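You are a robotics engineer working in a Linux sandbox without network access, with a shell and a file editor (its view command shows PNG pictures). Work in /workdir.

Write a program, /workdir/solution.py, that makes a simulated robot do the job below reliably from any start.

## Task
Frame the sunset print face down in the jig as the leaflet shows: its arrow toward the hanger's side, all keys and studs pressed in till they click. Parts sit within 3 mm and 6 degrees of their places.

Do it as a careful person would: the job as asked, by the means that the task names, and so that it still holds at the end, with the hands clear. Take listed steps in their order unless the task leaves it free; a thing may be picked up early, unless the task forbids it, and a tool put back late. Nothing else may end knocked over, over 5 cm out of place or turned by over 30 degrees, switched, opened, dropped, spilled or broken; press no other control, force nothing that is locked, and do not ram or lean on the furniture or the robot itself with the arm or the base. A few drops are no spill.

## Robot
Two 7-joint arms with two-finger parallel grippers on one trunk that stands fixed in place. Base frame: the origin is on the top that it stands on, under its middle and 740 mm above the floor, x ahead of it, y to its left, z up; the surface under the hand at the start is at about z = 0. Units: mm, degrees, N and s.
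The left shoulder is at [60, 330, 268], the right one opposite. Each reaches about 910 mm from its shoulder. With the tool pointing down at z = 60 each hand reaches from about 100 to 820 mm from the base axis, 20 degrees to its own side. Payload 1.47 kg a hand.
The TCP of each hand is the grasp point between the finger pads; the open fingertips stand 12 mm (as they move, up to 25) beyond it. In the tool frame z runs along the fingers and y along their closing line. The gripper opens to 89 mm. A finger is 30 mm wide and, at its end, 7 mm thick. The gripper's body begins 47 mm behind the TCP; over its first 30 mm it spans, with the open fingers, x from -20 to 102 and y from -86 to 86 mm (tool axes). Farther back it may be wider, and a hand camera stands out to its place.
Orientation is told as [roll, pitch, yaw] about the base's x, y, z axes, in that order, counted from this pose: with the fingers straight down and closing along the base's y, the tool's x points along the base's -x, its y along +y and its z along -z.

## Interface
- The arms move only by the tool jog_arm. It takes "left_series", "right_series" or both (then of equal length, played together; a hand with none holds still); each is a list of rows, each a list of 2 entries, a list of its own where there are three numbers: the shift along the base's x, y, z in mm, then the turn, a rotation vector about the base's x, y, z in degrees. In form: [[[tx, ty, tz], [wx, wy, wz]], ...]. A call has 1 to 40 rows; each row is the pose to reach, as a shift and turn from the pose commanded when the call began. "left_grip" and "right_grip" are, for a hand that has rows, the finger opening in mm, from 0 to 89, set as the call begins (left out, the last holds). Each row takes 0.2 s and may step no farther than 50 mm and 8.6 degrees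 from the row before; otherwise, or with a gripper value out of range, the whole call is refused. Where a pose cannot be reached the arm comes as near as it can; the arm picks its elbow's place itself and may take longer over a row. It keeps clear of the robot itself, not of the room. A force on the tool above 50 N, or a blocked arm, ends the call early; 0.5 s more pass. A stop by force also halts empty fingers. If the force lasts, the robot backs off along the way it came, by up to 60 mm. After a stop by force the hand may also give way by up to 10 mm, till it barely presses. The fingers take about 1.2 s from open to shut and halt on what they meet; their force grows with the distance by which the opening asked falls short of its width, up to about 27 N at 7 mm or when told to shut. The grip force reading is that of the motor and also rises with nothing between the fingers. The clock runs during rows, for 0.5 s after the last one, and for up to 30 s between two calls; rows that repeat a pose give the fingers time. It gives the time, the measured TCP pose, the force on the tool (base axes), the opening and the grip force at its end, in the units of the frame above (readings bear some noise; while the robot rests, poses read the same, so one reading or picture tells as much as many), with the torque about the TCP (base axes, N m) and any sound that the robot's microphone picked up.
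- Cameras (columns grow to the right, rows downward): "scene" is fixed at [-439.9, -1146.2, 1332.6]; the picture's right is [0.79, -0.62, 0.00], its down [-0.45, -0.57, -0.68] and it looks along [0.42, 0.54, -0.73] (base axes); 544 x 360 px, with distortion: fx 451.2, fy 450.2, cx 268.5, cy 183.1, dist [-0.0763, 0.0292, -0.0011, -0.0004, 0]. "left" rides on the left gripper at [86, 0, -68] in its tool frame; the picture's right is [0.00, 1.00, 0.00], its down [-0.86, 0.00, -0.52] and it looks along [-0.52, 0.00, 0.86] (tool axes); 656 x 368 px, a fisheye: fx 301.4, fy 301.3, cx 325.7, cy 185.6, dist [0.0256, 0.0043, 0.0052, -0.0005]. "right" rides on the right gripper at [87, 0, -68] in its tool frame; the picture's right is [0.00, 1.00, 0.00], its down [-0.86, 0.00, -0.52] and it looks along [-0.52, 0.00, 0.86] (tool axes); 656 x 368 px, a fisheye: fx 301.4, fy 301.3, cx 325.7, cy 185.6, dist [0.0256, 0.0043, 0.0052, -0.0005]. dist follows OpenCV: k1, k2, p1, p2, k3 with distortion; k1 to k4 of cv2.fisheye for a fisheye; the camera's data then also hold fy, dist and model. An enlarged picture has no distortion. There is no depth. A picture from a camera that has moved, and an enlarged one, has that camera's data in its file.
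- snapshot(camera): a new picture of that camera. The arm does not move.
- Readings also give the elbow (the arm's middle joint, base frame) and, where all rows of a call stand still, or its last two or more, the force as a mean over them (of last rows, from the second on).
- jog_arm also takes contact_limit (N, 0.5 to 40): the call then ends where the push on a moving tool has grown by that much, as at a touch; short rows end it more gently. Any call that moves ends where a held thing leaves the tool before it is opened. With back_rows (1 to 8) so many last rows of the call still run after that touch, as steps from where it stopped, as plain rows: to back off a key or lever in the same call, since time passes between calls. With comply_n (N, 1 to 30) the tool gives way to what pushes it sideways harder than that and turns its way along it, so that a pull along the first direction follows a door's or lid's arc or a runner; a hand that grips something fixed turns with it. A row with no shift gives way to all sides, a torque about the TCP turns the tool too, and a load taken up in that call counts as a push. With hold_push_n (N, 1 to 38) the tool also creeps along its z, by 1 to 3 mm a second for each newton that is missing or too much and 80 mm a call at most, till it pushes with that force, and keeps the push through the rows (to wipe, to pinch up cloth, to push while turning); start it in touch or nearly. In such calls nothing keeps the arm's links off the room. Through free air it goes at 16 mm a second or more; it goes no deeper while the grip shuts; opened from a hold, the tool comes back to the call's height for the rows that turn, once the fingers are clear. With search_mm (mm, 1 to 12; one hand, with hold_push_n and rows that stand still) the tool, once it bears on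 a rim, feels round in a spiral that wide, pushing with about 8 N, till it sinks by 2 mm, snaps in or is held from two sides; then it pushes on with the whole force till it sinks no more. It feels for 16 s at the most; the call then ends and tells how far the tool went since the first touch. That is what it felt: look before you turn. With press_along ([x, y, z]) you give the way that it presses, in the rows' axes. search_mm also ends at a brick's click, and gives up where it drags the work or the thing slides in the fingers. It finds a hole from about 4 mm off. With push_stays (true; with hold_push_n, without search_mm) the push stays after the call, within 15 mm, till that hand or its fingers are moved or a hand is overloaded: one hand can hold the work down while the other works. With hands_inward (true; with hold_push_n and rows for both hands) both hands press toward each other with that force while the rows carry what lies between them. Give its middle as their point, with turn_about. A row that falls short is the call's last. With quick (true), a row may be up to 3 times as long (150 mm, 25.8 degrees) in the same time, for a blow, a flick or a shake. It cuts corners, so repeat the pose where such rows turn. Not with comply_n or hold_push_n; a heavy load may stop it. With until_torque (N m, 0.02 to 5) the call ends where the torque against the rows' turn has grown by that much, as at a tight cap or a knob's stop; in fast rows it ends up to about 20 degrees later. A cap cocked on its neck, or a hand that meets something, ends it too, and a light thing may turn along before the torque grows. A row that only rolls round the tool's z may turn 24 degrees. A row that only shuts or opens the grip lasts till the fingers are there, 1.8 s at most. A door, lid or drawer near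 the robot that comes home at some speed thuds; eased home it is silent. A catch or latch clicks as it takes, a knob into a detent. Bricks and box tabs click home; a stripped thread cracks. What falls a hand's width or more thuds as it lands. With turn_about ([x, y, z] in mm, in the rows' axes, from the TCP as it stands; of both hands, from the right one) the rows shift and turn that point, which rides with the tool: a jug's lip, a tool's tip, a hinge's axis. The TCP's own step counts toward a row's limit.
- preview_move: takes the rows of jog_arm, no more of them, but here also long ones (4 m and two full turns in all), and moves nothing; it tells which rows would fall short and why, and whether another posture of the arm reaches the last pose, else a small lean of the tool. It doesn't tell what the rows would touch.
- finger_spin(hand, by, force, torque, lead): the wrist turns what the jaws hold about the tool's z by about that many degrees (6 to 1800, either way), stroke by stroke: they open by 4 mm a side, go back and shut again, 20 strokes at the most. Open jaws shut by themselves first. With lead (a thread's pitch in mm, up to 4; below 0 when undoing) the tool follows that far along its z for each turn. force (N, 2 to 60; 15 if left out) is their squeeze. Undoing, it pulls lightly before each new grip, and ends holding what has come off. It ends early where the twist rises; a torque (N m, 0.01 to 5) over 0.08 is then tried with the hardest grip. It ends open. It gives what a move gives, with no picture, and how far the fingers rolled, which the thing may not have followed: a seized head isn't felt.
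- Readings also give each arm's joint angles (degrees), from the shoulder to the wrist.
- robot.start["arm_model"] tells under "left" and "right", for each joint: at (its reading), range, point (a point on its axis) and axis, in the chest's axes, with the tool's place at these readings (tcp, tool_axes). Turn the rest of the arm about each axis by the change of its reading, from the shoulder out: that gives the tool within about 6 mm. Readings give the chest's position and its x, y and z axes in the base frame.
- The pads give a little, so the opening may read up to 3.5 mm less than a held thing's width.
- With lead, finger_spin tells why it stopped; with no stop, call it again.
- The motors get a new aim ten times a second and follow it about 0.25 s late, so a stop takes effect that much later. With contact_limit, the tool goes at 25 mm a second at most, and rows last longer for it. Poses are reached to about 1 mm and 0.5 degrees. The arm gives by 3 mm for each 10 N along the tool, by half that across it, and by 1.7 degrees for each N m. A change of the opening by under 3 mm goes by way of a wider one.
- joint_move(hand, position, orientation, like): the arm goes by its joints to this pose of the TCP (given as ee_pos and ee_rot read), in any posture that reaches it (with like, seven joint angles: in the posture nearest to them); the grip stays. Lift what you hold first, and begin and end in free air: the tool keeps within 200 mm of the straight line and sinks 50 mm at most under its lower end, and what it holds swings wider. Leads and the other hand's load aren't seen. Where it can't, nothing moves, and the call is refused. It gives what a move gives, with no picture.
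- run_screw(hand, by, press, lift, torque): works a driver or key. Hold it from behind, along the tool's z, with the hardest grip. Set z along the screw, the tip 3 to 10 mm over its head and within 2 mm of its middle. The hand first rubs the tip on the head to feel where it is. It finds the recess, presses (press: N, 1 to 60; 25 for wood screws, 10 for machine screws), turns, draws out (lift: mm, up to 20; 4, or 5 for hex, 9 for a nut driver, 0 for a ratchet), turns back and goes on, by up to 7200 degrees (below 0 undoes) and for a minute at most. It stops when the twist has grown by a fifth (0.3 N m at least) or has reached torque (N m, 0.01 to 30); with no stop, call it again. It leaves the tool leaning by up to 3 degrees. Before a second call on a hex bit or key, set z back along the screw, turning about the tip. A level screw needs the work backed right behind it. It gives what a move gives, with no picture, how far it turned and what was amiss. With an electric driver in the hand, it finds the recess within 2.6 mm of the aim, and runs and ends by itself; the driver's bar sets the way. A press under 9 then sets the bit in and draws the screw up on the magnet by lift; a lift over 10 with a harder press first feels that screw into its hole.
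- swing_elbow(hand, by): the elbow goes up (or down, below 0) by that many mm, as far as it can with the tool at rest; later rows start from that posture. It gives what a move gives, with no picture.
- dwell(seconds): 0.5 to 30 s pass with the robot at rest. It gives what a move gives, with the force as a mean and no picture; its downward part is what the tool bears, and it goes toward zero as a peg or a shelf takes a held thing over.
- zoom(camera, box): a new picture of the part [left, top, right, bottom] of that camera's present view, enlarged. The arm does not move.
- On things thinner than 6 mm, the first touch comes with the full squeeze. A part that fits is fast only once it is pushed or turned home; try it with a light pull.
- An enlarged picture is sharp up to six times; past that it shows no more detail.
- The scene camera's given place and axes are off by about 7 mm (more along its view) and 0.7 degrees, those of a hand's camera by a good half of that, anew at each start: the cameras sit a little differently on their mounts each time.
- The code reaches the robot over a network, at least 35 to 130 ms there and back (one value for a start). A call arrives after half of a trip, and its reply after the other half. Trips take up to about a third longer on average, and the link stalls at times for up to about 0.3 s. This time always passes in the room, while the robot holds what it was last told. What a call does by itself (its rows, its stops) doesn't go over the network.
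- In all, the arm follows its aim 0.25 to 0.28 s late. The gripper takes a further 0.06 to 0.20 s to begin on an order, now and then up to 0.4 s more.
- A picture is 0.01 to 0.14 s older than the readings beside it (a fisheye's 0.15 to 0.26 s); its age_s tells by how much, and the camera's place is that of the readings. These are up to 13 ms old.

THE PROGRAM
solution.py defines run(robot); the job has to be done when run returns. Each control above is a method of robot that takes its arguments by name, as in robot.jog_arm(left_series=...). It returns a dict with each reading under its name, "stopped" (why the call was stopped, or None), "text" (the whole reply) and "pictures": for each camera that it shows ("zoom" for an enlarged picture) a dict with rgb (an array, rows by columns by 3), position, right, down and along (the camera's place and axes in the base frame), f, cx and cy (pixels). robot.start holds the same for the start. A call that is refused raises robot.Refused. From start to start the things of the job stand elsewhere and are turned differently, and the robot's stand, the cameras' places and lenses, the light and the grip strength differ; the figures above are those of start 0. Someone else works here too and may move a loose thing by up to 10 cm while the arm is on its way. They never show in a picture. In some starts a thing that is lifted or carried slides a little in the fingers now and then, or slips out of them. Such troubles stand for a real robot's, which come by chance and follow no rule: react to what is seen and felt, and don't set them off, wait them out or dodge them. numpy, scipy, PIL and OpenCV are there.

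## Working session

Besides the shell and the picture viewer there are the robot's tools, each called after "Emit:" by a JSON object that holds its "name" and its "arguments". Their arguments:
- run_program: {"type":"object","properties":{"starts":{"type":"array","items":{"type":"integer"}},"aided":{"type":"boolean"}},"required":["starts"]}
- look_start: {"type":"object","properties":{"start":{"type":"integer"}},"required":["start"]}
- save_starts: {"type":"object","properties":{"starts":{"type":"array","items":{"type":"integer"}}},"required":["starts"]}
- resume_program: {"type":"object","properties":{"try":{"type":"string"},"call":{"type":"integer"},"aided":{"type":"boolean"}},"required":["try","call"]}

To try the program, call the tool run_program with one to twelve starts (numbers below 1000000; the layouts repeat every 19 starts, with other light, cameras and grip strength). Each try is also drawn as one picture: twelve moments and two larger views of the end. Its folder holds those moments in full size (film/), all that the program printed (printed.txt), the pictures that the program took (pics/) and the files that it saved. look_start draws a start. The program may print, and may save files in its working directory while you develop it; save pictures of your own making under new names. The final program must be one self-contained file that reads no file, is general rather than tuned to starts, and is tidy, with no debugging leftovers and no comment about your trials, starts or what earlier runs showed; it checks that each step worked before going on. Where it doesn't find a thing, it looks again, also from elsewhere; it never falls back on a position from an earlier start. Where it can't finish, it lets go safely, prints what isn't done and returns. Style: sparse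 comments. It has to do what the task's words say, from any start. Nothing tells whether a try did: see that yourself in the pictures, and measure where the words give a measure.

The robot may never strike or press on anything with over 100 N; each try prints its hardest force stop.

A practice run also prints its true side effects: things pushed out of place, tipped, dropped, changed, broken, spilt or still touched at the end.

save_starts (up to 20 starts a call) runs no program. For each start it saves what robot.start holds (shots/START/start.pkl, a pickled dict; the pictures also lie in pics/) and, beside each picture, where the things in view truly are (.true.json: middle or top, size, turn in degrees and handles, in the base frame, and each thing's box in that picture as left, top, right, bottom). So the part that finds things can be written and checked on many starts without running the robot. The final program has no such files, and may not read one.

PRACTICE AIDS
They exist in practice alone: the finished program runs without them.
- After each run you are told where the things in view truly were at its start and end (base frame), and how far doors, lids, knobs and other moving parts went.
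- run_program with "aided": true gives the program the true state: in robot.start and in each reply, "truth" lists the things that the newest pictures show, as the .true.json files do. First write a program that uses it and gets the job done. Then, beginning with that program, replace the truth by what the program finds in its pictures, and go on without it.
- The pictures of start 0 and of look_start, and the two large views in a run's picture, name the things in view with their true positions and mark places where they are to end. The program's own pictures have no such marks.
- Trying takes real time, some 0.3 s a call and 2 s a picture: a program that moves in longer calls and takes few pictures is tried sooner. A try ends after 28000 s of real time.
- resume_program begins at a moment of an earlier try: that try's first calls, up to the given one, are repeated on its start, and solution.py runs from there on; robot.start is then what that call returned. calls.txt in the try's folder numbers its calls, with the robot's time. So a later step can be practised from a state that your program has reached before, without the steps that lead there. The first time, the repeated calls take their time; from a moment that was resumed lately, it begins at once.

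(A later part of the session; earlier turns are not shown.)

```bash
cd /workdir && sed -n 1,520p solution.py
```

```text
"""Assembles the panorama frame in its jig, in the order of the leaflet."""
import copy
import functools
import itertools
from collections import namedtuple

import cv2
import numpy as np
from scipy.optimize import linprog
from scipy.spatial import ConvexHull
from scipy.spatial.transform import Rotation

inv = np.linalg.inv
norm = np.linalg.norm


class Trouble(Exception):
    """A step did not work."""


class Slip(Trouble):
    """The part has left the fingers."""


class Lost(Exception):
    """The job cannot be finished."""


# ---------------------------------------------------------------- poses

def pose(p=(0, 0, 0), yaw=0.0, pitch=0.0, roll=0.0):
    T = np.eye(4)
    T[:3, :3] = Rotation.from_euler("xyz", [roll, pitch, yaw], degrees=True).as_matrix()
    T[:3, 3] = p
    return T


DOWN = pose(pitch=180)


def apply(T, points):
    return np.asarray(points, float) @ T[:3, :3].T + T[:3, 3]


def shifted(T, d):
    T = T.copy()
    T[:3, 3] += d
    return T


def raised(T, dz):
    return shifted(T, (0, 0, dz))


def nudged(T, step):
    """T shifted by step[:3] and turned about its own origin by step[3:] (degrees)."""
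    T = shifted(T, step[:3])
    T[:3, :3] = Rotation.from_rotvec(step[3:], degrees=True).as_matrix() @ T[:3, :3]
    return T


def between(A, B):
    """The step that nudges A to B."""
    turn = Rotation.from_matrix(B[:3, :3] @ A[:3, :3].T).as_rotvec(degrees=True)
    return np.r_[B[:3, 3] - A[:3, 3], turn]


def wrap(angle):
    return (angle + 180.0) % 360.0 - 180.0


def heading(v):
    return np.degrees(np.arctan2(v[1], v[0]))


def tilt(T):
    return np.degrees(np.arccos(np.clip(T[2, 2], -1, 1)))


def unit(v):
    return v / np.maximum(norm(v, axis=-1, keepdims=True), 1e-9)


def tool_angles(T):
    """Yaw, pitch and roll of a tool pose, as the robot counts them."""
    return Rotation.from_matrix((T @ DOWN)[:3, :3]).as_euler("xyz", degrees=True)[::-1]


# ---------------------------------------------------------------- shapes

def rectangle(x0, x1, y0, y1):
    return [(x0, y0), (x1, y0), (x1, y1), (x0, y1)]


def circle(x, y, r, n=24):
    return [(x + r * np.cos(a), y + r * np.sin(a)) for a in np.arange(n) * 2 * np.pi / n]


def prism(outline, *levels):
    return np.array([(x, y, z) for z in levels for x, y in outline], float)


def block(x0, x1, y0, y1, z0, z1):
    return prism(rectangle(x0, x1, y0, y1), z0, z1)


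def rounded(corners, r):
    core = corners - r * np.sign(corners - corners.mean(0))
    ball = unit(np.array([v for v in itertools.product((-2, -1, 0, 1, 2), repeat=3) if any(v)], float))
    return (core[:, None] + r * ball).reshape(-1, 3)


def loop(outline, z):
    points = prism(outline, z)
    return list(zip(points, np.roll(points, -1, 0)))


def posts(outline, z0, z1):
    return list(zip(prism(outline, z0), prism(outline, z1)))


def cage(outline, z0, z1):
    return loop(outline, z0) + loop(outline, z1) + posts(outline, z0, z1)


def along(edges, spacing):
    """Points spread along edges, with their directions."""
    points, ways = [np.zeros((0, 3))], [np.zeros((0, 3))]
    for a, b in edges:
        n = max(1, int(norm(b - a) / spacing))
        points.append(a + np.outer((np.arange(n) + 1) / (n + 1), b - a))
        ways.append(np.tile(unit(b - a), (n, 1)))
    return np.vstack(points), np.vstack(ways)


class Solid:
    """A convex body."""

    def __init__(self, points):
        hull = ConvexHull(points)
        self.corners = points[hull.vertices]
        self.planes = np.unique(hull.equations.round(5), axis=0)
        self.middle = (points.min(0) + points.max(0)) / 2
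        self.radius = norm(points - self.middle, axis=1).max()

    def gap(self, points):
        return (points @ self.planes[:, :3].T + self.planes[:, 3]).max(1)

    def hides(self, points, eye, margin):
        rays = eye - points
        near = norm(np.cross(unit(rays), self.middle - points), axis=1) < self.radius + abs(margin)
        if near.any():
            room = -(points[near] @ self.planes[:, :3].T + self.planes[:, 3] - margin)
            rate = rays[near] @ self.planes[:, :3].T + 1e-9
            enter = np.where(rate < 0, room / rate, 0).max(1)
            leave = np.where(rate > 0, room / rate, 1).min(1)
            near[near] = np.maximum(enter, 0) < np.minimum(leave, 1)
        return near


class Shape:
    """Convex solids, with the sharp edges and the smooth bodies whose outlines a camera sees."""

    def __init__(self, name, solids, edges=(), smooth=(), spacing=3.0):
        self.name, self.edges, self.smooth, self.spacing = name, edges, smooth, spacing
        self.solids = [Solid(s) for s in solids]
        self.corners = np.vstack([s.corners for s in self.solids])
        self.radius = norm(self.corners, axis=1).max()
        self.edge_points = along(edges, spacing)

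    def hides(self, points, eye, margin):
        return np.any([s.hides(points, eye, margin) for s in self.solids], axis=0)

    def gap(self, points):
        return np.min([s.gap(points) for s in self.solids], axis=0)

    def box(self, T, margin):
        (x0, y0, z0), (x1, y1, z1) = self.corners.min(0), self.corners.max(0)
        return apply(T, block(x0 - margin, x1 + margin, y0 - margin, y1 + margin, z0, z1))

    def outline(self, eye):
        """The edge points that are seen from eye, with their directions."""
        points, ways = self.edge_points
        for body in self.smooth:
            ahead = unit(body.mean(0) - eye)
            across = np.linalg.svd(ahead[None])[2][1:]
            flat = (body - eye) @ across.T / ((body - eye) @ ahead)[:, None]
            rim = body[cv2.convexHull(np.float32(flat * 1e3), returnPoints=False)[:, 0]]
            more = along([e for e in zip(rim, np.roll(rim, -1, 0)) if norm(e[1] - e[0]) > 0.8], self.spacing)
            points, ways = np.vstack([points, more[0]]), np.vstack([ways, more[1]])
        seen = ~self.hides(points, eye, -0.05)
        return points[seen], ways[seen]


def make_rail(name, length, holes=()):
    """x runs along the rail, y toward its lip."""
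    tip = length / 2

    def corner(across, depth):
        return tip - 15.8 - (across + depth) / 2 ** 0.5, 2.8 + (across - depth) / 2 ** 0.5

    half = [(tip, -13), corner(-3.7, 0), corner(-7, 11.2), corner(7, 11.2), corner(3.7, 0), (tip - 25.9, 12.9)]
    top = half + [(-x, y) for x, y in half[::-1]]
    foot = [top[0], (tip - 31, 18), (31 - tip, 18), top[11]]
    solids = [prism(foot, -9, LIP - 9), prism([top[0], top[5], top[6], top[11]], -9, -3)]
    for piece in (half[:3] + [(half[2][0] - 1, -13)], half[3:] + [(half[3][0] - 1, 12.9)],
                  [(-5, -13), (half[2][0], -13), half[2], half[3], (-5, half[3][1])],
                  rectangle(-5, half[3][0], -13, 12.9)):
        solids += [prism(piece, -9, 9) * (side, 1, 1) for side in (1, -1)]
    edges = loop(top, 9) + posts([top[0], top[11]], -9, 9) + loop(foot, -9) + loop(foot, LIP - 9)[1:2]
    for x in holes:
        edges += loop(circle(x, 7, 2.9, 16), 9)
    return Shape(name, solids, edges, spacing=2.0)


def make_key():
    wing = [(0, -3.3), (10.9, -6.2), (10.9, 6.2), (0, 3.3)]
    solids = [prism(wing, -6.4, 6.4) * (side, 1, 1) for side in (1, -1)] + [block(-10.9, 10.9, -3.3, 3.3, -6.4, 6.4)]
    return Shape("key", solids, cage(wing + [(-10.9, 6.2), (-10.9, -6.2)], -6.4, 6.4), spacing=1.2)


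def make_stud():
    """The origin is in the middle of the head's straight side; the pin points down."""
    def lathed(profile, n):
        return np.vstack([prism(circle(0, 0, r, n), z) for r, z in profile])

    dome = [(11 * np.cos(a) ** 0.87, 3.5 + 3 * np.sin(a) ** 0.87) for a in np.radians([0, 12, 25, 40, 55, 70, 85])]
    head, pin = [(11, -3.5)] + dome, [(2.5, -3.5), (2.5, -PIN_END)]
    return Shape("stud", [lathed(head, 16), lathed(pin, 8)], smooth=[lathed(head, 48), lathed(pin, 16)], spacing=1.2)


def make_sheet(name, thickness, marks=()):
    """The origin is in the middle of the top face; the arrow and the hanger lie toward y. The ends count thrice."""
    outline = rectangle(-78.15, 78.15, -28.15, 28.15)
    rim = loop(outline, 0) + loop(outline, -thickness)
    return Shape(name, [prism(outline, -thickness, 0)], rim + 2 * rim[1::2] + list(marks))


def make_jig():
    """The origin is in the middle of the plate's top."""
    stops = [stop * (x, y, 1) for x in (1, -1) for y in (1, -1)
             for stop in (block(105.5, 117.3, 27.5, 67.3, 0, 6.9), block(77.5, 105.4, 55.5, 67.3, 0, 6.9))]
    bodies = [rounded(b, 1.7) for b in [block(-125, 125, -75, 75, -12, 0)] + stops]
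    return Shape("jig", bodies, smooth=bodies, spacing=4.0)


MAT_TOP, JIG_TOP, LIP, RAIL_TOP, PIN_END = 9.0, 21.0, 5.0, 18.0, 14.0
ARROW = [(-32, 22), (-44.5, 0), (-36.7, 0), (-36.7, -21.5), (-27.3, -21.5), (-27.3, 0), (-19.5, 0)]

JIG, KEY, STUD = make_jig(), make_key(), make_stud()
LONG_RAIL, SHORT_RAIL = make_rail("long rail", 209.6, (-45, 45)), make_rail("short rail", 109.6)
PANE = make_sheet("pane", 2)
MOUNT = make_sheet("mount", 3, loop(rectangle(-67, 67, -17, 17), 0))
PRINT = make_sheet("print", 3, loop(ARROW, 0) + loop(rectangle(-3.5, 58.8, -11.2, 11.2), 0))
BACKING = make_sheet("backing", 4, loop(rectangle(-22, 22, 12, 21), 2)[1:])
HANGER = Shape("hanger", [block(-22, 22, 12, 21, 0, 2)])
RAILS, SHEETS = (LONG_RAIL, SHORT_RAIL), (PANE, MOUNT, PRINT, BACKING)

# The parts' places in the jig, in the leaflet's order.
CORNERS = list(itertools.product((-1, 1), repeat=2))
SLOTS = {
    LONG_RAIL: [pose(yaw=a) @ pose((0, -41.8, 9)) for a in (0, 180)],
    SHORT_RAIL: [pose(yaw=a) @ pose((0, -91.8, 9)) for a in (90, 270)],
    KEY: [pose((89 * x, 39 * y, 13.5), -45 * x * y) for x, y in CORNERS],
    PANE: [pose((0, 0, LIP + 2))],
    MOUNT: [pose((0, 0, LIP + 5))],
    PRINT: [pose((0, 0, LIP + 8))],
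    BACKING: [pose((0, 0, LIP + 12))],
    STUD: [pose((45 * x, 34.8 * y, 21.7)) for x, y in CORNERS],
}
FRAME = Shape("frame", [apply(T, s.corners) for rail in RAILS for T in SLOTS[rail] for s in rail.solids],
              [apply(T, edge) for rail in RAILS for T in SLOTS[rail] for edge in rail.edges], spacing=2.0)

# The mat carries a wooden rack and four pairs of rests; the leaflet stands behind it.
RESTS = [pose((x, 250, MAT_TOP + 8), -90) for x in (-132, -44, 44, 132)]
MAT = Shape("mat", [block(-175, 175, -350, 350, 0, MAT_TOP), block(-129, -101, -335.5, -150.5, 0, 21)]
            + [apply(rest, block(x - 4, x + 4, -22, 22, -8, 0)) for rest in RESTS for x in (-49, 49)],
            loop(rectangle(-175, 175, -350, 350), MAT_TOP), spacing=10.0)
LEAFLET = Shape("leaflet", [np.vstack([block(184, 370, -215, 215, 0, 8), block(325, 370, -215, 215, 270, 280)])])
STAND = Shape("stand", [prism(circle(0, 0, 50), 0, 330)]
              + [prism(circle(60, y, r), 0, top) for y in (330, -330) for r, top in ((62, 14), (50, 330))])

FINGER = Shape("finger", [block(-15, 15, 0, 7, -38, 0), block(-9, 9, 3, 13, -50, -12),
                          np.vstack([block(-14, 14, 3, 20, -50, -40), block(-14, 14, 3, 42, -85, -60)])])
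WRIST = (0, 0, -247)


def finger_reach(opening):
    """How far the fingertips stand beyond the TCP."""
    return np.interp(opening, (0, 14, 26, 40, 56, 70, 80, 89), (24.2, 25.2, 25.2, 24.0, 21.7, 18.5, 15.4, 12.0))


FINGERTIPS = pose((0, 0, finger_reach(0))) @ DOWN


def fingers(tool, opening):
    return [(FINGER, tool @ pose(yaw=turn) @ pose((0, opening / 2, finger_reach(opening)))) for turn in (0, 180)]


# ---------------------------------------------------------------- fitting shapes to pictures

# Tests on log(R/G) and log(G/B), both counted from the mat's.
COLOURS = {
    "mat": lambda r, y: (abs(r) < 0.04) & (abs(y) < 0.05),
    "white": lambda r, y: (abs(r - 0.08) < 0.045) & (abs(y - 0.02) < 0.05),
    "cream": lambda r, y: (abs(r - 0.11) < 0.045) & (abs(y - 0.13) < 0.055),
    "walnut": lambda r, y: (r > 0.16) & (r < 0.55) & (r - y > 0.03),
    "board": lambda r, y: (abs(r - 0.32) < 0.07) & (abs(r - y - 0.07) < 0.05),
    "brass": lambda r, y: (y - r > 0.19) & (y > 0.3) & (r > 0.04) & (r < 0.6),
    "red": lambda r, y: (r > 0.5) & (r - y > 0.36),
}


class View:
    """An enlarged picture of a hand's camera."""

    def __init__(self, picture, hand):
        self.rgb = cv2.GaussianBlur(np.float32(picture["rgb"]), (0, 0), 0.8)
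        self.f, self.centre = picture["f"], np.array([picture["cx"], picture["cy"]])
        self.hand, self.tool, self.blockers = hand, hand.tool, fingers(hand.tool, hand.opening)
        self.tint = -np.diff(np.log(cv2.GaussianBlur(self.rgb, (0, 0), 1.0) + 4), axis=2)
        self.filtered = {}

    @property
    def camera(self):
        return self.tool @ self.hand.mount

    def pixels(self, points, camera=None):
        q = apply(inv(self.camera if camera is None else camera), points)
        return q[..., :2] / np.maximum(q[..., 2:], 1.0) * self.f + self.centre

    def on_level(self, pixels, z):
        flat = (np.asarray(pixels, float) - self.centre) / self.f
        C = self.camera
        rays = flat @ C[:3, :2].T + C[:3, 2]
        return C[:3, 3] + rays * (z - C[2, 3]) / np.minimum(rays[..., 2:], -1e-3)

    def mask(self, colour):
        if colour == "glass":
            return cv2.dilate(np.float32(self.only(colour).rgb[..., 0] > 40), disc(7))
        red, yellow = np.moveaxis(self.tint - self.hand.grey, 2, 0)
        return np.float32(COLOURS[colour](red, yellow))

    def scale(self, point):
        """Pixels per mm at a point."""
        return self.f / max(apply(inv(self.camera), point)[2], 1.0)

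    def holds(self, uv, border=0):
        return ((uv > border) & (uv < np.array(self.rgb.shape[1::-1]) - border - 1)).all(-1)

    def shows(self, points, others=()):
        seen = self.holds(self.pixels(points), 4)
        for shape, T in [*others, *self.blockers]:
            back = inv(T)
            seen &= ~shape.hides(apply(back, points), apply(back, self.camera[:3, 3]), 0.3 if shape is FINGER else -0.3)
        return seen

    def green_lines(self):
        """Thin green lines, which is how the edges of glass look."""
        level = cv2.GaussianBlur(np.sqrt(self.rgb + 8), (0, 0), 0.8)
        green, warm = (cv2.morphologyEx(level @ np.float32(mix), cv2.MORPH_TOPHAT, disc(15))
                       for mix in ((-0.4, 1, -0.6), (1, 0, -1)))
        return (green > 1.6 * np.percentile(green, 80)) & (cv2.dilate(warm, disc(3)) < 0.5)

    def only(self, colour):
        """A copy that shows nothing but the larger patches of one colour."""
        if colour not in self.filtered:
            patches = np.uint8(self.green_lines() if colour == "glass" else self.mask(colour))
            _, labels, boxes, _ = cv2.connectedComponentsWithStats(patches)
            patches = np.float32(patches * (boxes[:, 2:4].max(1) > 25)[labels])
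            self.filtered[colour] = copy.copy(self)
            self.filtered[colour].rgb = cv2.GaussianBlur(np.dstack([100 * patches] * 3), (0, 0), 0.8)
        return self.filtered[colour]


def disc(size):
    return cv2.getStructuringElement(cv2.MORPH_ELLIPSE, (size, size))


def camera_pose(picture):
    T = np.eye(4)
    T[:3] = np.column_stack([picture[k] for k in ("right", "down", "along", "position")])
    return T


def sample(image, uv):
    uv = np.float32(uv)
    return cv2.remap(image, uv[..., 0], uv[..., 1], cv2.INTER_LINEAR, borderMode=cv2.BORDER_REPLICATE)


def find_edges(view, shape, T, reach, others=()):
    """Looks across each seen edge of the shape, up to reach mm, for the picture's edge."""
    points, ways = shape.outline(apply(inv(T), view.camera[:3, 3]))
    seen = view.shows(apply(T, points), others)
    points, ways = points[seen], ways[seen]
    if not len(points):
        return points, np.zeros((0, 2)), np.zeros(0), np.zeros(0)
    uv = view.pixels(apply(T, points))
    way = unit(view.pixels(apply(T, points + 0.1 * ways)) - uv)
    normal = way[:, ::-1] * (1, -1)
    scale = view.scale(T[:3, 3])
    span = max(2.5, reach * scale)
    steps = np.arange(-int(span) - 2, int(span) + 3, 0.5)
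    line = uv[:, None] + normal[:, None] * steps[:, None]
    profile = np.mean([sample(view.rgb, line + way[:, None] * s * max(1.0, 0.3 * scale)) for s in range(-2, 3)], axis=0)
    profile = np.sqrt(profile + 8)
    profile = 2.5 * profile - 1.5 * profile.mean(2, keepdims=True)
    slope = norm(np.gradient(profile, axis=1), axis=2) * 2
    peak = (slope[:, 1:-1] >= slope[:, :-2]) & (slope[:, 1:-1] > slope[:, 2:])
    score = peak * slope[:, 1:-1] * np.exp(-(steps[1:-1] / span) ** 2)
    rows, best = np.arange(len(uv)), score.argmax(1) + 1
    a, b, c = (slope[rows, best + k] for k in (-1, 0, 1))
    offset = steps[best] + 0.25 * np.clip((a - c) / np.minimum(a - 2 * b + c, -1e-6), -1, 1)
    weight = np.clip((b - 0.03) / 0.15, 0, 1) * (score.max(1) > 0)
    return points, normal, (uv * normal).sum(1) + offset, weight


def solve(misses, weights, tolerance, prior, x):
    """Robust Gauss-Newton on misses(x), counted in tolerances, beside the plain residuals prior(x)."""
    def slopes(f, value):
        return np.column_stack([(f(x + 1e-3 * e) - value) * 1e3 for e in np.eye(len(x))])

    r, p = misses(x), prior(x)
    J, P = slopes(misses, r), slopes(prior, p)
    step = np.zeros(len(x))
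    for _ in range(5):
        w = 0.3 * weights / tolerance ** 2 / (1 + ((r + J @ step) / tolerance) ** 2) ** 2
        step = -np.linalg.solve(J.T @ (J * w[:, None]) + P.T @ P, J.T @ (w * r) + P.T @ p)
    return x + step


LYING = (20, 20, 0.05, 0.05, 0.05, 20)
FREE = (10, 10, 10, 20, 20, 20)


def fit(shape, guess, views, slack=LYING, reach=3.0, others=(), axes=np.eye(3)):
    """Fits a shape's edges to the views. slack: how far it may shift and turn from the guess, about axes.

    Gives the pose and the share of its seen edges that the pictures bear out."""
    x = np.zeros(6)
    share = 0.0
    scales = [v.scale(guess[:3, 3]) for v in views]

    def moved(x):
        return nudged(guess, np.r_[axes @ x[:3], axes @ x[3:]])

    def misses(x):
        T = moved(x)
        return np.concatenate([(v.pixels(apply(T, p)) * n).sum(1) - d for v, (p, n, d, _) in zip(views, found)])

    for span in np.geomspace(reach, 0.4, 6 if reach > 1 else 3):
        found = [find_edges(v, shape, moved(x), span, others) for v in views]
        weights = np.concatenate([e[3] for e in found])
        if len(weights) < 10:
            return guess, 0.0
        scale = np.concatenate([np.full(len(e[3]), s) for e, s in zip(found, scales)])
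        x = solve(misses, weights, np.maximum(1.2, 0.7 * span * scale), lambda x: x / slack, x)
        share = np.mean(weights * (np.abs(misses(x)) < np.maximum(1.0, 0.3 * scale)))
    return moved(x), share


def seek(shape, guesses, views, enough, **options):
    """The best fit from several guesses."""
    best = guesses[0], 0.0
    for guess in guesses:
        best = max(best, fit(shape, guess, views, **options), key=lambda found: found[1])
        if best[1] >= enough:
            break
    return best


def calibrate(hand, jig, views):
    """Finds how the camera sits on the hand, and the jig's pose, from several views of the jig."""
    seen = []
    for view in views:
        offsets = sorted(itertools.product((0, -8, 8), (0, -8, 8), (0, -8, 8, -16, 16)), key=lambda d: norm(d[:2]))
        guesses = [shifted(jig, view.camera[:3, :3] @ d) for d in offsets]
        seen.append(seek(JIG, guesses, [view], 0.85, slack=(10, 10, 10, 0.7, 0.7, 5), reach=7)[0])

    def misses(x):
        mount, T = hand.mount @ nudged(np.eye(4), x[:6]), nudged(jig, x[6:])
        return np.concatenate([(v.pixels(apply(T, p), v.tool @ mount) * n).sum(1) - d
                               for v, (p, n, d, _) in zip(views, found)])

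    x, slack = np.zeros(12), np.array([4, 4, 8, 0.5, 0.5, 0.5, 20, 20, 0.03, 0.02, 0.02, 10])
    found = [find_edges(v, JIG, T, 0.8) for v, T in zip(views, seen)]
    for tolerance in (60, 20, 8, 3, 1.5):
        x = solve(misses, np.concatenate([e[3] for e in found]), tolerance, lambda x: x / slack, x)
    return hand.mount @ nudged(np.eye(4), x[:6]), nudged(jig, x[6:]), np.mean(np.abs(misses(x)) < 1.2)


# ---------------------------------------------------------------- finding things

def patch(colour, z, *outlines):
    """Points on a shape that have a colour."""
    points = []
    for outline in map(np.float32, outlines):
        low, high = outline.min(0), outline.max(0)
        step = max(2.0, np.sqrt(np.prod(high - low) / 1500))
        points += [(x, y, z) for x in np.arange(low[0], high[0], step) for y in np.arange(low[1], high[1], step)
                   if cv2.pointPolygonTest(outline, (float(x), float(y)), True) > 1]
    return colour, np.array(points, float)


def mirrored(*outlines):
    return [np.array(o) * (x, y) for o in outlines for x in (1, -1) for y in (1, -1)]


PATCHES = {
    JIG: [patch("red", 7, *mirrored(rectangle(105.5, 117.5, 27.5, 67.5), rectangle(77.5, 105.5, 55.5, 67.5)))],
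    LONG_RAIL: [patch("walnut", 5, [(-105, -13), (105, -13), (79, 13), (-79, 13)])],
    SHORT_RAIL: [patch("walnut", 5, [(-55, -13), (55, -13), (29, 13), (-29, 13)])],
    MOUNT: [patch("cream", 0, *mirrored(rectangle(0, 78, 17, 28), rectangle(67, 78, 0, 17))),
            patch("cream", 0, rectangle(67, 78, -17, 17), rectangle(-78, -67, -17, 17))],
    PRINT: [patch("white", 0, rectangle(-78, -46, -28, 28), rectangle(60, 78, -28, 28),
                  rectangle(-20, 60, 12, 28), rectangle(-20, 60, -28, -12)), patch("red", 0, ARROW)],
    BACKING: [patch("board", 0, rectangle(-78, 78, -28, 9), rectangle(-78, -25, 9, 28), rectangle(25, 78, 9, 28)),
              patch("brass", 2, rectangle(-22, 22, 12, 21))],
    PANE: [("glass", along(edges, 1.0)[0] - (0, 0, 1)) for edges in (PANE.edges[:4], PANE.edges[1:4:2])],
}
```

Emit:
{"name": "run_program", "arguments": {"starts": [175,176,177,178,179,180,181,182,183,184,185,186]}}

```text
start 175: the program ran to its end; ended at 1015 s after 620 calls; force stops 0; side effects: none; picture: runs/025_start175/film.png
truly, at the start (base frame, mm): framing jig middle [412.0, 15.0, 19.0], turned -90.0 degrees; long mitred rail middle [284.0, 32.0, 18.0], turned -96.0 degrees; short mitred rail middle [443.0, -173.0, 18.0], turned -15.0 degrees; long mitred rail middle [207.0, 15.0, 18.0], turned -90.0 degrees; short mitred rail middle [413.0, -287.0, 18.0], turned 10.0 degrees; narrow pane middle [303.0, 265.0, 18.0], turned -90.0 degrees; window mount middle [479.0, 265.0, 18.0], turned -90.0 degrees; sunset print middle [215.0, 265.0, 19.0], turned -90.0 degrees; frame backing middle [391.0, 265.0, 20.0], turned -90.0 degrees; butterfly key middle [161.0, -126.0, 7.0], turned 94.0 degrees; butterfly key middle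 [308.0, -390.0, 7.0], turned -71.0 degrees; butterfly key middle [98.0, -135.0, 7.0], turned -153.0 degrees; butterfly key middle [346.0, -198.0, 16.0], turned -176.0 degrees; press stud middle [275.0, -206.0, 19.0], turned 127.0 degrees; press stud middle [157.0, -22.0, 10.0], turned 148.0 degrees; press stud middle [323.0, -299.0, 19.0], turned -70.0 degrees
truly, at the end (base frame, mm): framing jig middle [412.0, 15.0, 19.0], turned -90.0 degrees; long mitred rail middle [373.0, 15.0, 30.0], turned -90.0 degrees; short mitred rail middle [412.0, -74.0, 30.0], turned 0.0 degrees; long mitred rail middle [452.0, 16.0, 30.0], turned 90.0 degrees; short mitred rail middle [413.0, 105.0, 30.0], turned -180.0 degrees; narrow pane middle [413.0, 15.0, 27.0], turned -90.0 degrees; window mount middle [412.0, 14.0, 30.0], turned -90.0 degrees; sunset print middle [413.0, 15.0, 33.0], turned -90.0 degrees; frame backing middle [413.0, 16.0, 37.0], turned -90.0 degrees; butterfly key middle [451.0, 105.0, 35.0], turned 89.0 degrees; butterfly key middle [451.0, -74.0, 35.0], turned 180.0 degrees; butterfly key middle [374.0, -74.0, 35.0], turned 91.0 degrees; butterfly key middle [374.0, 104.0, 35.0], turned -180.0 degrees; press stud middle [377.0, -30.0, 39.0], turned 121.0 degrees; press stud middle [377.0, 60.0, 39.0], turned 149.0 degrees; press stud middle [447.0, -29.0, 39.0], turned -72.0 degrees
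The print is framed.

start 176: the program ran to its end; ended at 982 s after 596 calls; force stops 0; side effects: none; picture: runs/025_start176/film.png
truly, at the start (base frame, mm): framing jig middle [412.0, 215.0, 19.0], turned -90.0 degrees; long mitred rail middle [272.0, 215.0, 18.0], turned -90.0 degrees; short mitred rail middle [442.0, 25.0, 18.0], turned 0.0 degrees; long mitred rail middle [275.0, -176.0, 15.0], turned 73.0 degrees; short mitred rail middle [442.0, -45.0, 18.0], turned 0.0 degrees; narrow pane middle [303.0, 465.0, 18.0], turned -90.0 degrees; window mount middle [479.0, 465.0, 18.0], turned -90.0 degrees; sunset print middle [215.0, 465.0, 19.0], turned -90.0 degrees; frame backing middle [391.0, 465.0, 20.0], turned -90.0 degrees; butterfly key middle [537.0, -84.0, 7.0], turned 53.0 degrees; butterfly key middle [109.0, -168.0, 7.0], turned -32.0 degrees; butterfly key middle [435.0, -112.0, 16.0], turned 85.0 degrees; butterfly key middle [373.0, -105.0, 16.0], turned 175.0 degrees; press stud middle [187.0, 64.0, 19.0], turned -144.0 degrees; press stud middle [132.0, 88.0, 10.0], turned 52.0 degrees; press stud middle [118.0, -3.0, 10.0], turned -131.0 degrees
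truly, at the end (base frame, mm): framing jig middle [412.0, 215.0, 19.0], turned -90.0 degrees; long mitred rail middle [373.0, 215.0, 30.0], turned -90.0 degrees; short mitred rail middle [412.0, 125.0, 30.0], turned 0.0 degrees; long mitred rail middle [452.0, 215.0, 30.0], turned 90.0 degrees; short mitred rail middle [413.0, 305.0, 30.0], turned -180.0 degrees; narrow pane middle [411.0, 215.0, 27.0], turned -90.0 degrees; window mount middle [412.0, 215.0, 30.0], turned -90.0 degrees; sunset print middle [413.0, 215.0, 33.0], turned -90.0 degrees; frame backing middle [413.0, 216.0, 37.0], turned -90.0 degrees; butterfly key middle [373.0, 126.0, 35.0], turned 91.0 degrees; butterfly key middle [451.0, 304.0, 35.0], turned 90.0 degrees; butterfly key middle [451.0, 126.0, 35.0], turned 180.0 degrees; butterfly key middle [374.0, 304.0, 35.0], turned 180.0 degrees; press stud middle [447.0, 260.0, 39.0], turned -54.0 degrees; press stud middle [447.0, 170.0, 39.0], turned 140.0 degrees; press stud middle [377.0, 170.0, 39.0], turned -41.0 degrees
Looking again: the fingers did not close on the key.
The print is framed.

start 177: the program ran to its end; ended at 1003 s after 620 calls; force stops 0; side effects: none; picture: runs/025_start177/film.png
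truly, at the start (base frame, mm): framing jig middle [412.0, 115.0, 19.0], turned -90.0 degrees; long mitred rail middle [163.0, -223.0, 15.0], turned 92.0 degrees; short mitred rail middle [442.0, -75.0, 18.0], turned 0.0 degrees; long mitred rail middle [178.0, 146.0, 18.0], turned -90.0 degrees; short mitred rail middle [453.0, -191.0, 18.0], turned 92.0 degrees; narrow pane middle [303.0, 365.0, 18.0], turned -90.0 degrees; window mount middle [479.0, 365.0, 18.0], turned -90.0 degrees; sunset print middle [215.0, 365.0, 19.0], turned -90.0 degrees; frame backing middle [391.0, 365.0, 20.0], turned -90.0 degrees; butterfly key middle [297.0, 61.0, 16.0], turned -44.0 degrees; butterfly key middle [304.0, 232.0, 16.0], turned -164.0 degrees; butterfly key middle [295.0, -32.0, 16.0], turned 133.0 degrees; butterfly key middle [122.0, 15.0, 7.0], turned 104.0 degrees; press stud middle [273.0, -163.0, 19.0], turned -74.0 degrees; press stud middle [232.0, -293.0, 10.0], turned 131.0 degrees; press stud middle [404.0, -116.0, 19.0], turned -102.0 degrees
truly, at the end (base frame, mm): framing jig middle [412.0, 115.0, 19.0], turned -90.0 degrees; long mitred rail middle [451.0, 115.0, 30.0], turned 90.0 degrees; short mitred rail middle [412.0, 25.0, 30.0], turned 0.0 degrees; long mitred rail middle [372.0, 115.0, 30.0], turned -90.0 degrees; short mitred rail middle [412.0, 205.0, 30.0], turned -180.0 degrees; narrow pane middle [411.0, 115.0, 27.0], turned 90.0 degrees; window mount middle [412.0, 115.0, 30.0], turned 90.0 degrees; sunset print middle [411.0, 115.0, 33.0], turned -90.0 degrees; frame backing middle [412.0, 115.0, 37.0], turned -90.0 degrees; butterfly key middle [373.0, 204.0, 35.0], turned 0.0 degrees; butterfly key middle [450.0, 204.0, 35.0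], turned -91.0 degrees; butterfly key middle [451.0, 26.0, 35.0], turned -180.0 degrees; butterfly key middle [373.0, 26.0, 35.0], turned 89.0 degrees; press stud middle [377.0, 70.0, 39.0], turned -75.0 degrees; press stud middle [447.0, 70.0, 39.0], turned -137.0 degrees; press stud middle [377.0, 160.0, 39.0], turned -104.0 degrees
The print is framed.

start 178: the program ran to its end; ended at 1167 s after 329 calls; force stops 0; side effects: none; picture: runs/025_start178/film.png
truly, at the start (base frame, mm): framing jig middle [412.0, 115.0, 19.0], turned -90.0 degrees; long mitred rail middle [272.0, 115.0, 18.0], turned -90.0 degrees; short mitred rail middle [368.0, -275.0, 9.0], turned 8.0 degrees; long mitred rail middle [207.0, 115.0, 18.0], turned -90.0 degrees; short mitred rail middle [195.0, -270.0, 9.0], turned -9.0 degrees; narrow pane middle [303.0, 365.0, 18.0], turned -90.0 degrees; window mount middle [479.0, 365.0, 18.0], turned -90.0 degrees; sunset print middle [215.0, 365.0, 19.0], turned -90.0 degrees; frame backing middle [391.0, 365.0, 20.0], turned -90.0 degrees; butterfly key middle [189.0, -46.0, 16.0], turned 173.0 degrees; butterfly key middle [491.0, -135.0, 16.0], turned 18.0 degrees; butterfly key middle [158.0, -210.0, 7.0], turned -134.0 degrees; butterfly key middle [486.0, -83.0, 16.0], turned 9.0 degrees; press stud middle [402.0, -101.0, 19.0], turned -69.0 degrees; press stud middle [196.0, -107.0, 19.0], turned 57.0 degrees; press stud middle [420.0, -52.0, 19.0], turned 129.0 degrees
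truly, at the end (base frame, mm): framing jig middle [412.0, 115.0, 19.0], turned -90.0 degrees; long mitred rail middle [372.0, 115.0, 30.0], turned -90.0 degrees; short mitred rail middle [413.0, 25.0, 30.0], turned 0.0 degrees; long mitred rail middle [452.0, 116.0, 30.0], turned 90.0 degrees; short mitred rail middle [119.0, -294.0, 9.0], turned -9.0 degrees; narrow pane middle [303.0, 365.0, 18.0], turned -90.0 degrees; window mount middle [479.0, 365.0, 18.0], turned -90.0 degrees; sunset print middle [215.0, 365.0, 19.0], turned -90.0 degrees; frame backing middle [391.0, 365.0, 20.0], turned -90.0 degrees; butterfly key middle [189.0, -46.0, 16.0], turned 173.0 degrees; butterfly key middle [491.0, -135.0, 16.0], turned 18.0 degrees; butterfly key middle [158.0, -210.0, 7.0], turned -134.0 degrees; butterfly key middle [486.0, -83.0, 16.0], turned 9.0 degrees; press stud middle [402.0, -101.0, 19.0], turned -69.0 degrees; press stud middle [196.0, -107.0, 19.0], turned 57.0 degrees; press stud middle [420.0, -52.0, 19.0], turned 129.0 degrees
Looking again: the short rail is not as it was.
Looking again: the short rail is not where it was.
Looking again: the short rail is not where it was.
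Looking again: the short rail is not where it was.
Not done: short rail, key, key, key, key, pane, mount, print, backing, stud, stud, stud, stud. Stopped at the first of these, as no way was found to take the short rail.

start 179: the program ran to its end; ended at 1210 s after 738 calls; force stops 0; side effects: none; picture: runs/025_start179/film.png
truly, at the start (base frame, mm): framing jig middle [412.0, 115.0, 19.0], turned -90.0 degrees; long mitred rail middle [272.0, 115.0, 18.0], turned -90.0 degrees; short mitred rail middle [442.0, -74.0, 18.0], turned 0.0 degrees; long mitred rail middle [154.0, 20.0, 14.0], turned -87.0 degrees; short mitred rail middle [478.0, -210.0, 18.0], turned 118.0 degrees; narrow pane middle [303.0, 365.0, 18.0], turned -90.0 degrees; window mount middle [479.0, 365.0, 18.0], turned -90.0 degrees; sunset print middle [215.0, 365.0, 19.0], turned -90.0 degrees; frame backing middle [391.0, 365.0, 20.0], turned -90.0 degrees; butterfly key middle [221.0, -321.0, 7.0], turned 19.0 degrees; butterfly key middle [110.0, 16.0, 7.0], turned -108.0 degrees; butterfly key middle [353.0, -159.0, 16.0], turned -1.0 degrees; butterfly key middle [169.0, -242.0, 11.0], turned 18.0 degrees; press stud middle [127.0, -145.0, 10.0], turned 26.0 degrees; press stud middle [262.0, -108.0, 19.0], turned -63.0 degrees; press stud middle [346.0, -264.0, 10.0], turned 130.0 degrees
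truly, at the end (base frame, mm): framing jig middle [412.0, 115.0, 19.0], turned -90.0 degrees; long mitred rail middle [372.0, 115.0, 30.0], turned -90.0 degrees; short mitred rail middle [412.0, 25.0, 30.0], turned 0.0 degrees; long mitred rail middle [451.0, 115.0, 30.0], turned 90.0 degrees; short mitred rail middle [412.0, 205.0, 30.0], turned 180.0 degrees; narrow pane middle [412.0, 115.0, 27.0], turned 90.0 degrees; window mount middle [412.0, 115.0, 30.0], turned 90.0 degrees; sunset print middle [412.0, 115.0, 33.0], turned -89.0 degrees; frame backing middle [412.0, 116.0, 37.0], turned -90.0 degrees; butterfly key middle [451.0, 26.0, 35.0], turned 1.0 degrees; butterfly key middle [373.0, 26.0, 35.0], turned -89.0 degrees; butterfly key middle [373.0, 204.0, 35.0], turned 0.0 degrees; butterfly key middle [451.0, 204.0, 35.0], turned 90.0 degrees; press stud middle [447.0, 70.0, 39.0], turned -61.0 degrees; press stud middle [377.0, 160.0, 39.0], turned -62.0 degrees; press stud middle [377.0, 70.0, 39.0], turned 129.0 degrees
Looking again: the fingers did not close on the key.
The print is framed.

start 180: the program ran to its end; ended at 1180 s after 664 calls; force stops 0; side effects: none; picture: runs/025_start180/film.png
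truly, at the start (base frame, mm): framing jig middle [362.0, 65.0, 19.0], turned -90.0 degrees; long mitred rail middle [222.0, 65.0, 18.0], turned -90.0 degrees; short mitred rail middle [392.0, -124.0, 18.0], turned 0.0 degrees; long mitred rail middle [157.0, 65.0, 18.0], turned -90.0 degrees; short mitred rail middle [458.0, -271.0, 18.0], turned -87.0 degrees; narrow pane middle [253.0, 315.0, 18.0], turned -90.0 degrees; window mount middle [429.0, 315.0, 18.0], turned -90.0 degrees; sunset print middle [165.0, 315.0, 19.0], turned -90.0 degrees; frame backing middle [341.0, 315.0, 20.0], turned -90.0 degrees; butterfly key middle [127.0, -79.0, 16.0], turned -18.0 degrees; butterfly key middle [392.0, -247.0, 16.0], turned -39.0 degrees; butterfly key middle [131.0, -125.0, 16.0], turned 160.0 degrees; butterfly key middle [257.0, -299.0, 7.0], turned -52.0 degrees; press stud middle [111.0, 113.0, 10.0], turned -169.0 degrees; press stud middle [77.0, -221.0, 10.0], turned -156.0 degrees; press stud middle [338.0, -242.0, 19.0], turned 34.0 degrees
truly, at the end (base frame, mm): framing jig middle [362.0, 65.0, 19.0], turned -90.0 degrees; long mitred rail middle [323.0, 65.0, 30.0], turned -90.0 degrees; short mitred rail middle [362.0, -24.0, 30.0], turned 0.0 degrees; long mitred rail middle [402.0, 65.0, 30.0], turned 90.0 degrees; short mitred rail middle [362.0, 155.0, 30.0], turned 180.0 degrees; narrow pane middle [362.0, 65.0, 27.0], turned -90.0 degrees; window mount middle [362.0, 65.0, 30.0], turned -90.0 degrees; sunset print middle [362.0, 64.0, 33.0], turned -90.0 degrees; frame backing middle [363.0, 66.0, 37.0], turned -90.0 degrees; butterfly key middle [323.0, 154.0, 35.0], turned 1.0 degrees; butterfly key middle [323.0, -24.0, 35.0],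 turned -90.0 degrees; butterfly key middle [401.0, 154.0, 35.0], turned -90.0 degrees; butterfly key middle [401.0, -24.0, 35.0], turned -1.0 degrees; press stud middle [327.0, 110.0, 39.0], turned -169.0 degrees; press stud middle [397.0, 110.0, 39.0], turned -63.0 degrees; press stud middle [327.0, 20.0, 39.0], turned 37.0 degrees
The print is framed.

start 181: the program ran to its end; ended at 1004 s after 627 calls; force stops 0; side effects: none; picture: runs/025_start181/film.png
truly, at the start (base frame, mm): framing jig middle [412.0, 65.0, 19.0], turned -90.0 degrees; long mitred rail middle [269.0, 66.0, 18.0], turned -98.0 degrees; short mitred rail middle [442.0, -124.0, 18.0], turned 0.0 degrees; long mitred rail middle [207.0, 65.0, 18.0], turned -90.0 degrees; short mitred rail middle [422.0, -197.0, 18.0], turned -33.0 degrees; narrow pane middle [303.0, 315.0, 18.0], turned -90.0 degrees; window mount middle [479.0, 315.0, 18.0], turned -90.0 degrees; sunset print middle [215.0, 315.0, 19.0], turned -90.0 degrees; frame backing middle [391.0, 315.0, 20.0], turned -90.0 degrees; butterfly key middle [125.0, -59.0, 7.0], turned -164.0 degrees; butterfly key middle [383.0, -301.0, 7.0], turned -34.0 degrees; butterfly key middle [195.0, -101.0, 16.0], turned -78.0 degrees; butterfly key middle [582.0, -179.0, 7.0], turned -103.0 degrees; press stud middle [208.0, -299.0, 10.0], turned 156.0 degrees; press stud middle [164.0, 33.0, 10.0], turned -155.0 degrees; press stud middle [250.0, -333.0, 10.0], turned 66.0 degrees
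truly, at the end (base frame, mm): framing jig middle [412.0, 65.0, 19.0], turned -90.0 degrees; long mitred rail middle [373.0, 65.0, 30.0], turned -90.0 degrees; short mitred rail middle [412.0, -24.0, 30.0], turned 0.0 degrees; long mitred rail middle [452.0, 65.0, 30.0], turned 90.0 degrees; short mitred rail middle [412.0, 155.0, 30.0], turned 180.0 degrees; narrow pane middle [412.0, 65.0, 27.0], turned -90.0 degrees; window mount middle [412.0, 65.0, 30.0], turned -90.0 degrees; sunset print middle [412.0, 65.0, 33.0], turned -90.0 degrees; frame backing middle [412.0, 65.0, 37.0], turned -90.0 degrees; butterfly key middle [373.0, -24.0, 35.0], turned -90.0 degrees; butterfly key middle [451.0, -24.0, 35.0], turned -1.0 degrees; butterfly key middle [373.0, 154.0, 35.0], turned 1.0 degrees; butterfly key middle [451.0, 154.0, 35.0], turned -90.0 degrees; press stud middle [447.0, 110.0, 39.0], turned 71.0 degrees; press stud middle [447.0, 20.0, 39.0], turned -150.0 degrees; press stud middle [377.0, 20.0, 39.0], turned 64.0 degrees
The print is framed.

start 182: the program did not end by itself; ended at 87 s after 39 calls; force stops 0; side effects: none; picture: runs/025_start182/film.png
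truly, at the start (base frame, mm): framing jig middle [412.0, 115.0, 19.0], turned -90.0 degrees; long mitred rail middle [270.0, -121.0, 18.0], turned 86.0 degrees; short mitred rail middle [463.0, -64.0, 18.0], turned 164.0 degrees; long mitred rail middle [207.0, 115.0, 18.0], turned -90.0 degrees; short mitred rail middle [366.0, -334.0, 9.0], turned 4.0 degrees; narrow pane middle [303.0, 365.0, 18.0], turned -90.0 degrees; window mount middle [479.0, 365.0, 18.0], turned -90.0 degrees; sunset print middle [215.0, 365.0, 19.0], turned -90.0 degrees; frame backing middle [391.0, 365.0, 20.0], turned -90.0 degrees; butterfly key middle [429.0, -226.0, 16.0], turned -67.0 degrees; butterfly key middle [269.0, 60.0, 16.0], turned -172.0 degrees; butterfly key middle [106.0, -62.0, 7.0], turned -102.0 degrees; butterfly key middle [165.0, -204.0, 12.0], turned -62.0 degrees; press stud middle [114.0, 56.0, 10.0], turned 23.0 degrees; press stud middle [477.0, -213.0, 19.0], turned 29.0 degrees; press stud middle [188.0, -159.0, 19.0], turned 93.0 degrees
truly, at the end (base frame, mm): framing jig middle [412.0, 115.0, 19.0], turned -90.0 degrees; long mitred rail middle [270.0, -121.0, 18.0], turned 86.0 degrees; short mitred rail middle [463.0, -64.0, 18.0], turned 164.0 degrees; long mitred rail middle [207.0, 115.0, 18.0], turned -90.0 degrees; short mitred rail middle [366.0, -334.0, 9.0], turned 4.0 degrees; narrow pane middle [303.0, 365.0, 18.0], turned -90.0 degrees; window mount middle [479.0, 365.0, 18.0], turned -90.0 degrees; sunset print middle [215.0, 365.0, 19.0], turned -90.0 degrees; frame backing middle [391.0, 365.0, 20.0], turned -90.0 degrees; butterfly key middle [429.0, -226.0, 16.0], turned -67.0 degrees; butterfly key middle [269.0, 60.0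, 16.0], turned -172.0 degrees; butterfly key middle [106.0, -62.0, 7.0], turned -102.0 degrees; butterfly key middle [165.0, -204.0, 12.0], turned -62.0 degrees; press stud middle [114.0, 56.0, 10.0], turned 23.0 degrees; press stud middle [477.0, -213.0, 19.0], turned 29.0 degrees; press stud middle [188.0, -159.0, 19.0], turned 93.0 degrees

start 183: the program ran to its end; ended at 1096 s after 634 calls; force stops 0; side effects: none; picture: runs/025_start183/film.png
truly, at the start (base frame, mm): framing jig middle [412.0, 15.0, 19.0], turned -90.0 degrees; long mitred rail middle [195.0, 84.0, 18.0], turned 166.0 degrees; short mitred rail middle [409.0, -184.0, 18.0], turned 51.0 degrees; long mitred rail middle [179.0, -302.0, 18.0], turned 106.0 degrees; short mitred rail middle [529.0, -255.0, 17.0], turned -144.0 degrees; narrow pane middle [303.0, 265.0, 18.0], turned -90.0 degrees; window mount middle [479.0, 265.0, 18.0], turned -90.0 degrees; sunset print middle [215.0, 265.0, 19.0], turned -90.0 degrees; frame backing middle [391.0, 265.0, 20.0], turned -90.0 degrees; butterfly key middle [118.0, 8.0, 7.0], turned -180.0 degrees; butterfly key middle [472.0, -334.0, 16.0], turned 105.0 degrees; butterfly key middle [278.0, -43.0, 16.0], turned 173.0 degrees; butterfly key middle [118.0, -163.0, 7.0], turned -16.0 degrees; press stud middle [392.0, -373.0, 10.0], turned 72.0 degrees; press stud middle [349.0, -371.0, 10.0], turned 166.0 degrees; press stud middle [291.0, -329.0, 19.0], turned 2.0 degrees
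truly, at the end (base frame, mm): framing jig middle [412.0, 15.0, 19.0], turned -90.0 degrees; long mitred rail middle [373.0, 16.0, 30.0], turned -90.0 degrees; short mitred rail middle [413.0, -74.0, 30.0], turned 0.0 degrees; long mitred rail middle [452.0, 16.0, 30.0], turned 90.0 degrees; short mitred rail middle [412.0, 105.0, 30.0], turned -180.0 degrees; narrow pane middle [412.0, 15.0, 27.0], turned -90.0 degrees; window mount middle [413.0, 15.0, 30.0], turned -90.0 degrees; sunset print middle [412.0, 15.0, 33.0], turned -90.0 degrees; frame backing middle [412.0, 16.0, 37.0], turned -90.0 degrees; butterfly key middle [373.0, -73.0, 35.0], turned 92.0 degrees; butterfly key middle [451.0, 105.0, 35.0], turned 90.0 degrees; butterfly key middle [373.0, 105.0, 35.0], turned 180.0 degrees; butterfly key middle [452.0, -73.0, 35.0], turned 180.0 degrees; press stud middle [377.0, 61.0, 39.0], turned 158.0 degrees; press stud middle [447.0, -29.0, 39.0], turned -106.0 degrees; press stud middle [377.0, -29.0, 39.0], turned 7.0 degrees
Looking again: the fingers did not close on the short rail.
Looking again: a part slipped out of the fingers.
The print is framed.

start 184: the program ran to its end; ended at 1129 s after 697 calls; force stops 0; side effects: none; picture: runs/025_start184/film.png
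truly, at the start (base frame, mm): framing jig middle [412.0, 65.0, 19.0], turned -90.0 degrees; long mitred rail middle [115.0, 162.0, 9.0], turned -98.0 degrees; short mitred rail middle [442.0, -124.0, 18.0], turned 0.0 degrees; long mitred rail middle [207.0, 65.0, 18.0], turned -90.0 degrees; short mitred rail middle [477.0, -218.0, 18.0], turned -97.0 degrees; narrow pane middle [303.0, 315.0, 18.0], turned -90.0 degrees; window mount middle [479.0, 315.0, 18.0], turned -90.0 degrees; sunset print middle [215.0, 315.0, 19.0], turned -90.0 degrees; frame backing middle [391.0, 315.0, 20.0], turned -90.0 degrees; butterfly key middle [173.0, -299.0, 7.0], turned -148.0 degrees; butterfly key middle [266.0, -145.0, 16.0], turned 163.0 degrees; butterfly key middle [66.0, -90.0, 7.0], turned 116.0 degrees; butterfly key middle [191.0, -82.0, 16.0], turned -36.0 degrees; press stud middle [175.0, -237.0, 19.0], turned -158.0 degrees; press stud middle [418.0, -298.0, 10.0], turned 5.0 degrees; press stud middle [338.0, -320.0, 10.0], turned -91.0 degrees
truly, at the end (base frame, mm): framing jig middle [412.0, 66.0, 19.0], turned -90.0 degrees; long mitred rail middle [451.0, 66.0, 30.0], turned 90.0 degrees; short mitred rail middle [412.0, -24.0, 30.0], turned 0.0 degrees; long mitred rail middle [373.0, 66.0, 30.0], turned -90.0 degrees; short mitred rail middle [412.0, 155.0, 30.0], turned -180.0 degrees; narrow pane middle [412.0, 65.0, 27.0], turned -90.0 degrees; window mount middle [412.0, 65.0, 30.0], turned -90.0 degrees; sunset print middle [412.0, 66.0, 33.0], turned -90.0 degrees; frame backing middle [412.0, 66.0, 37.0], turned -90.0 degrees; butterfly key middle [451.0, 155.0, 35.0], turned -90.0 degrees; butterfly key middle [373.0, 155.0, 35.0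], turned 180.0 degrees; butterfly key middle [451.0, -23.0, 35.0], turned 0.0 degrees; butterfly key middle [374.0, -23.0, 35.0], turned -90.0 degrees; press stud middle [447.0, 111.0, 39.0], turned 112.0 degrees; press stud middle [377.0, 21.0, 39.0], turned 3.0 degrees; press stud middle [447.0, 21.0, 39.0], turned -90.0 degrees
Looking again: the short rail is not as it was.
Looking again: the short rail does not go in.
The print is framed.

start 185: the program ran to its end; ended at 974 s after 601 calls; force stops 0; side effects: none; picture: runs/025_start185/film.png
truly, at the start (base frame, mm): framing jig middle [412.0, 115.0, 19.0], turned -90.0 degrees; long mitred rail middle [272.0, 115.0, 18.0], turned -90.0 degrees; short mitred rail middle [365.0, -49.0, 18.0], turned -7.0 degrees; long mitred rail middle [185.0, -2.0, 18.0], turned 92.0 degrees; short mitred rail middle [382.0, -336.0, 9.0], turned 79.0 degrees; narrow pane middle [303.0, 365.0, 18.0], turned -90.0 degrees; window mount middle [479.0, 365.0, 18.0], turned -90.0 degrees; sunset print middle [215.0, 365.0, 19.0], turned -90.0 degrees; frame backing middle [391.0, 365.0, 20.0], turned -90.0 degrees; butterfly key middle [287.0, -271.0, 7.0], turned -19.0 degrees; butterfly key middle [301.0, -132.0, 16.0], turned -118.0 degrees; butterfly key middle [98.0, -36.0, 7.0], turned -90.0 degrees; butterfly key middle [216.0, -298.0, 7.0], turned 6.0 degrees; press stud middle [410.0, -240.0, 10.0], turned -136.0 degrees; press stud middle [107.0, 179.0, 10.0], turned 164.0 degrees; press stud middle [179.0, 134.0, 19.0], turned 38.0 degrees
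truly, at the end (base frame, mm): framing jig middle [412.0, 115.0, 19.0], turned -90.0 degrees; long mitred rail middle [373.0, 115.0, 30.0], turned -90.0 degrees; short mitred rail middle [412.0, 26.0, 30.0], turned 0.0 degrees; long mitred rail middle [452.0, 115.0, 30.0], turned 90.0 degrees; short mitred rail middle [412.0, 205.0, 30.0], turned -180.0 degrees; narrow pane middle [413.0, 115.0, 27.0], turned 90.0 degrees; window mount middle [412.0, 115.0, 30.0], turned 90.0 degrees; sunset print middle [413.0, 115.0, 33.0], turned -90.0 degrees; frame backing middle [412.0, 116.0, 37.0], turned -90.0 degrees; butterfly key middle [451.0, 26.0, 35.0], turned 0.0 degrees; butterfly key middle [373.0, 204.0, 35.0], turned 0.0 degrees; butterfly key middle [374.0, 26.0, 35.0], turned -90.0 degrees; butterfly key middle [451.0, 204.0, 35.0], turned -90.0 degrees; press stud middle [447.0, 70.0, 39.0], turned -129.0 degrees; press stud middle [378.0, 70.0, 39.0], turned -105.0 degrees; press stud middle [378.0, 160.0, 39.0], turned 36.0 degrees
The print is framed.

start 186: the program ran to its end; ended at 1034 s after 601 calls; force stops 0; side effects: none; picture: runs/025_start186/film.png
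truly, at the start (base frame, mm): framing jig middle [412.0, 115.0, 19.0], turned -90.0 degrees; long mitred rail middle [71.0, -156.0, 9.0], turned 38.0 degrees; short mitred rail middle [492.0, -194.0, 18.0], turned 3.0 degrees; long mitred rail middle [207.0, 115.0, 18.0], turned -90.0 degrees; short mitred rail middle [406.0, -87.0, 18.0], turned -127.0 degrees; narrow pane middle [303.0, 365.0, 18.0], turned -90.0 degrees; window mount middle [479.0, 365.0, 18.0], turned -90.0 degrees; sunset print middle [215.0, 365.0, 19.0], turned -90.0 degrees; frame backing middle [391.0, 365.0, 20.0], turned -90.0 degrees; butterfly key middle [309.0, -147.0, 16.0], turned -53.0 degrees; butterfly key middle [128.0, 68.0, 7.0], turned 161.0 degrees; butterfly key middle [417.0, -318.0, 7.0], turned 138.0 degrees; butterfly key middle [325.0, -87.0, 16.0], turned -10.0 degrees; press stud middle [230.0, -234.0, 19.0], turned 128.0 degrees; press stud middle [406.0, -227.0, 19.0], turned 98.0 degrees; press stud middle [282.0, 60.0, 19.0], turned 172.0 degrees
truly, at the end (base frame, mm): framing jig middle [412.0, 115.0, 19.0], turned -90.0 degrees; long mitred rail middle [452.0, 115.0, 30.0], turned 90.0 degrees; short mitred rail middle [412.0, 205.0, 30.0], turned 180.0 degrees; long mitred rail middle [372.0, 115.0, 30.0], turned -90.0 degrees; short mitred rail middle [412.0, 25.0, 30.0], turned 0.0 degrees; narrow pane middle [412.0, 115.0, 27.0], turned 90.0 degrees; window mount middle [412.0, 115.0, 30.0], turned 90.0 degrees; sunset print middle [412.0, 115.0, 33.0], turned -90.0 degrees; frame backing middle [412.0, 116.0, 37.0], turned -90.0 degrees; butterfly key middle [373.0, 26.0, 35.0], turned -90.0 degrees; butterfly key middle [451.0, 26.0, 35.0],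 turned -180.0 degrees; butterfly key middle [451.0, 204.0, 35.0], turned -90.0 degrees; butterfly key middle [373.0, 205.0, 35.0], turned -1.0 degrees; press stud middle [447.0, 70.0, 39.0], turned 125.0 degrees; press stud middle [377.0, 70.0, 39.0], turned 95.0 degrees; press stud middle [377.0, 160.0, 39.0], turned 168.0 degrees
Looking again: the long rail is not seated.
The print is framed.
```

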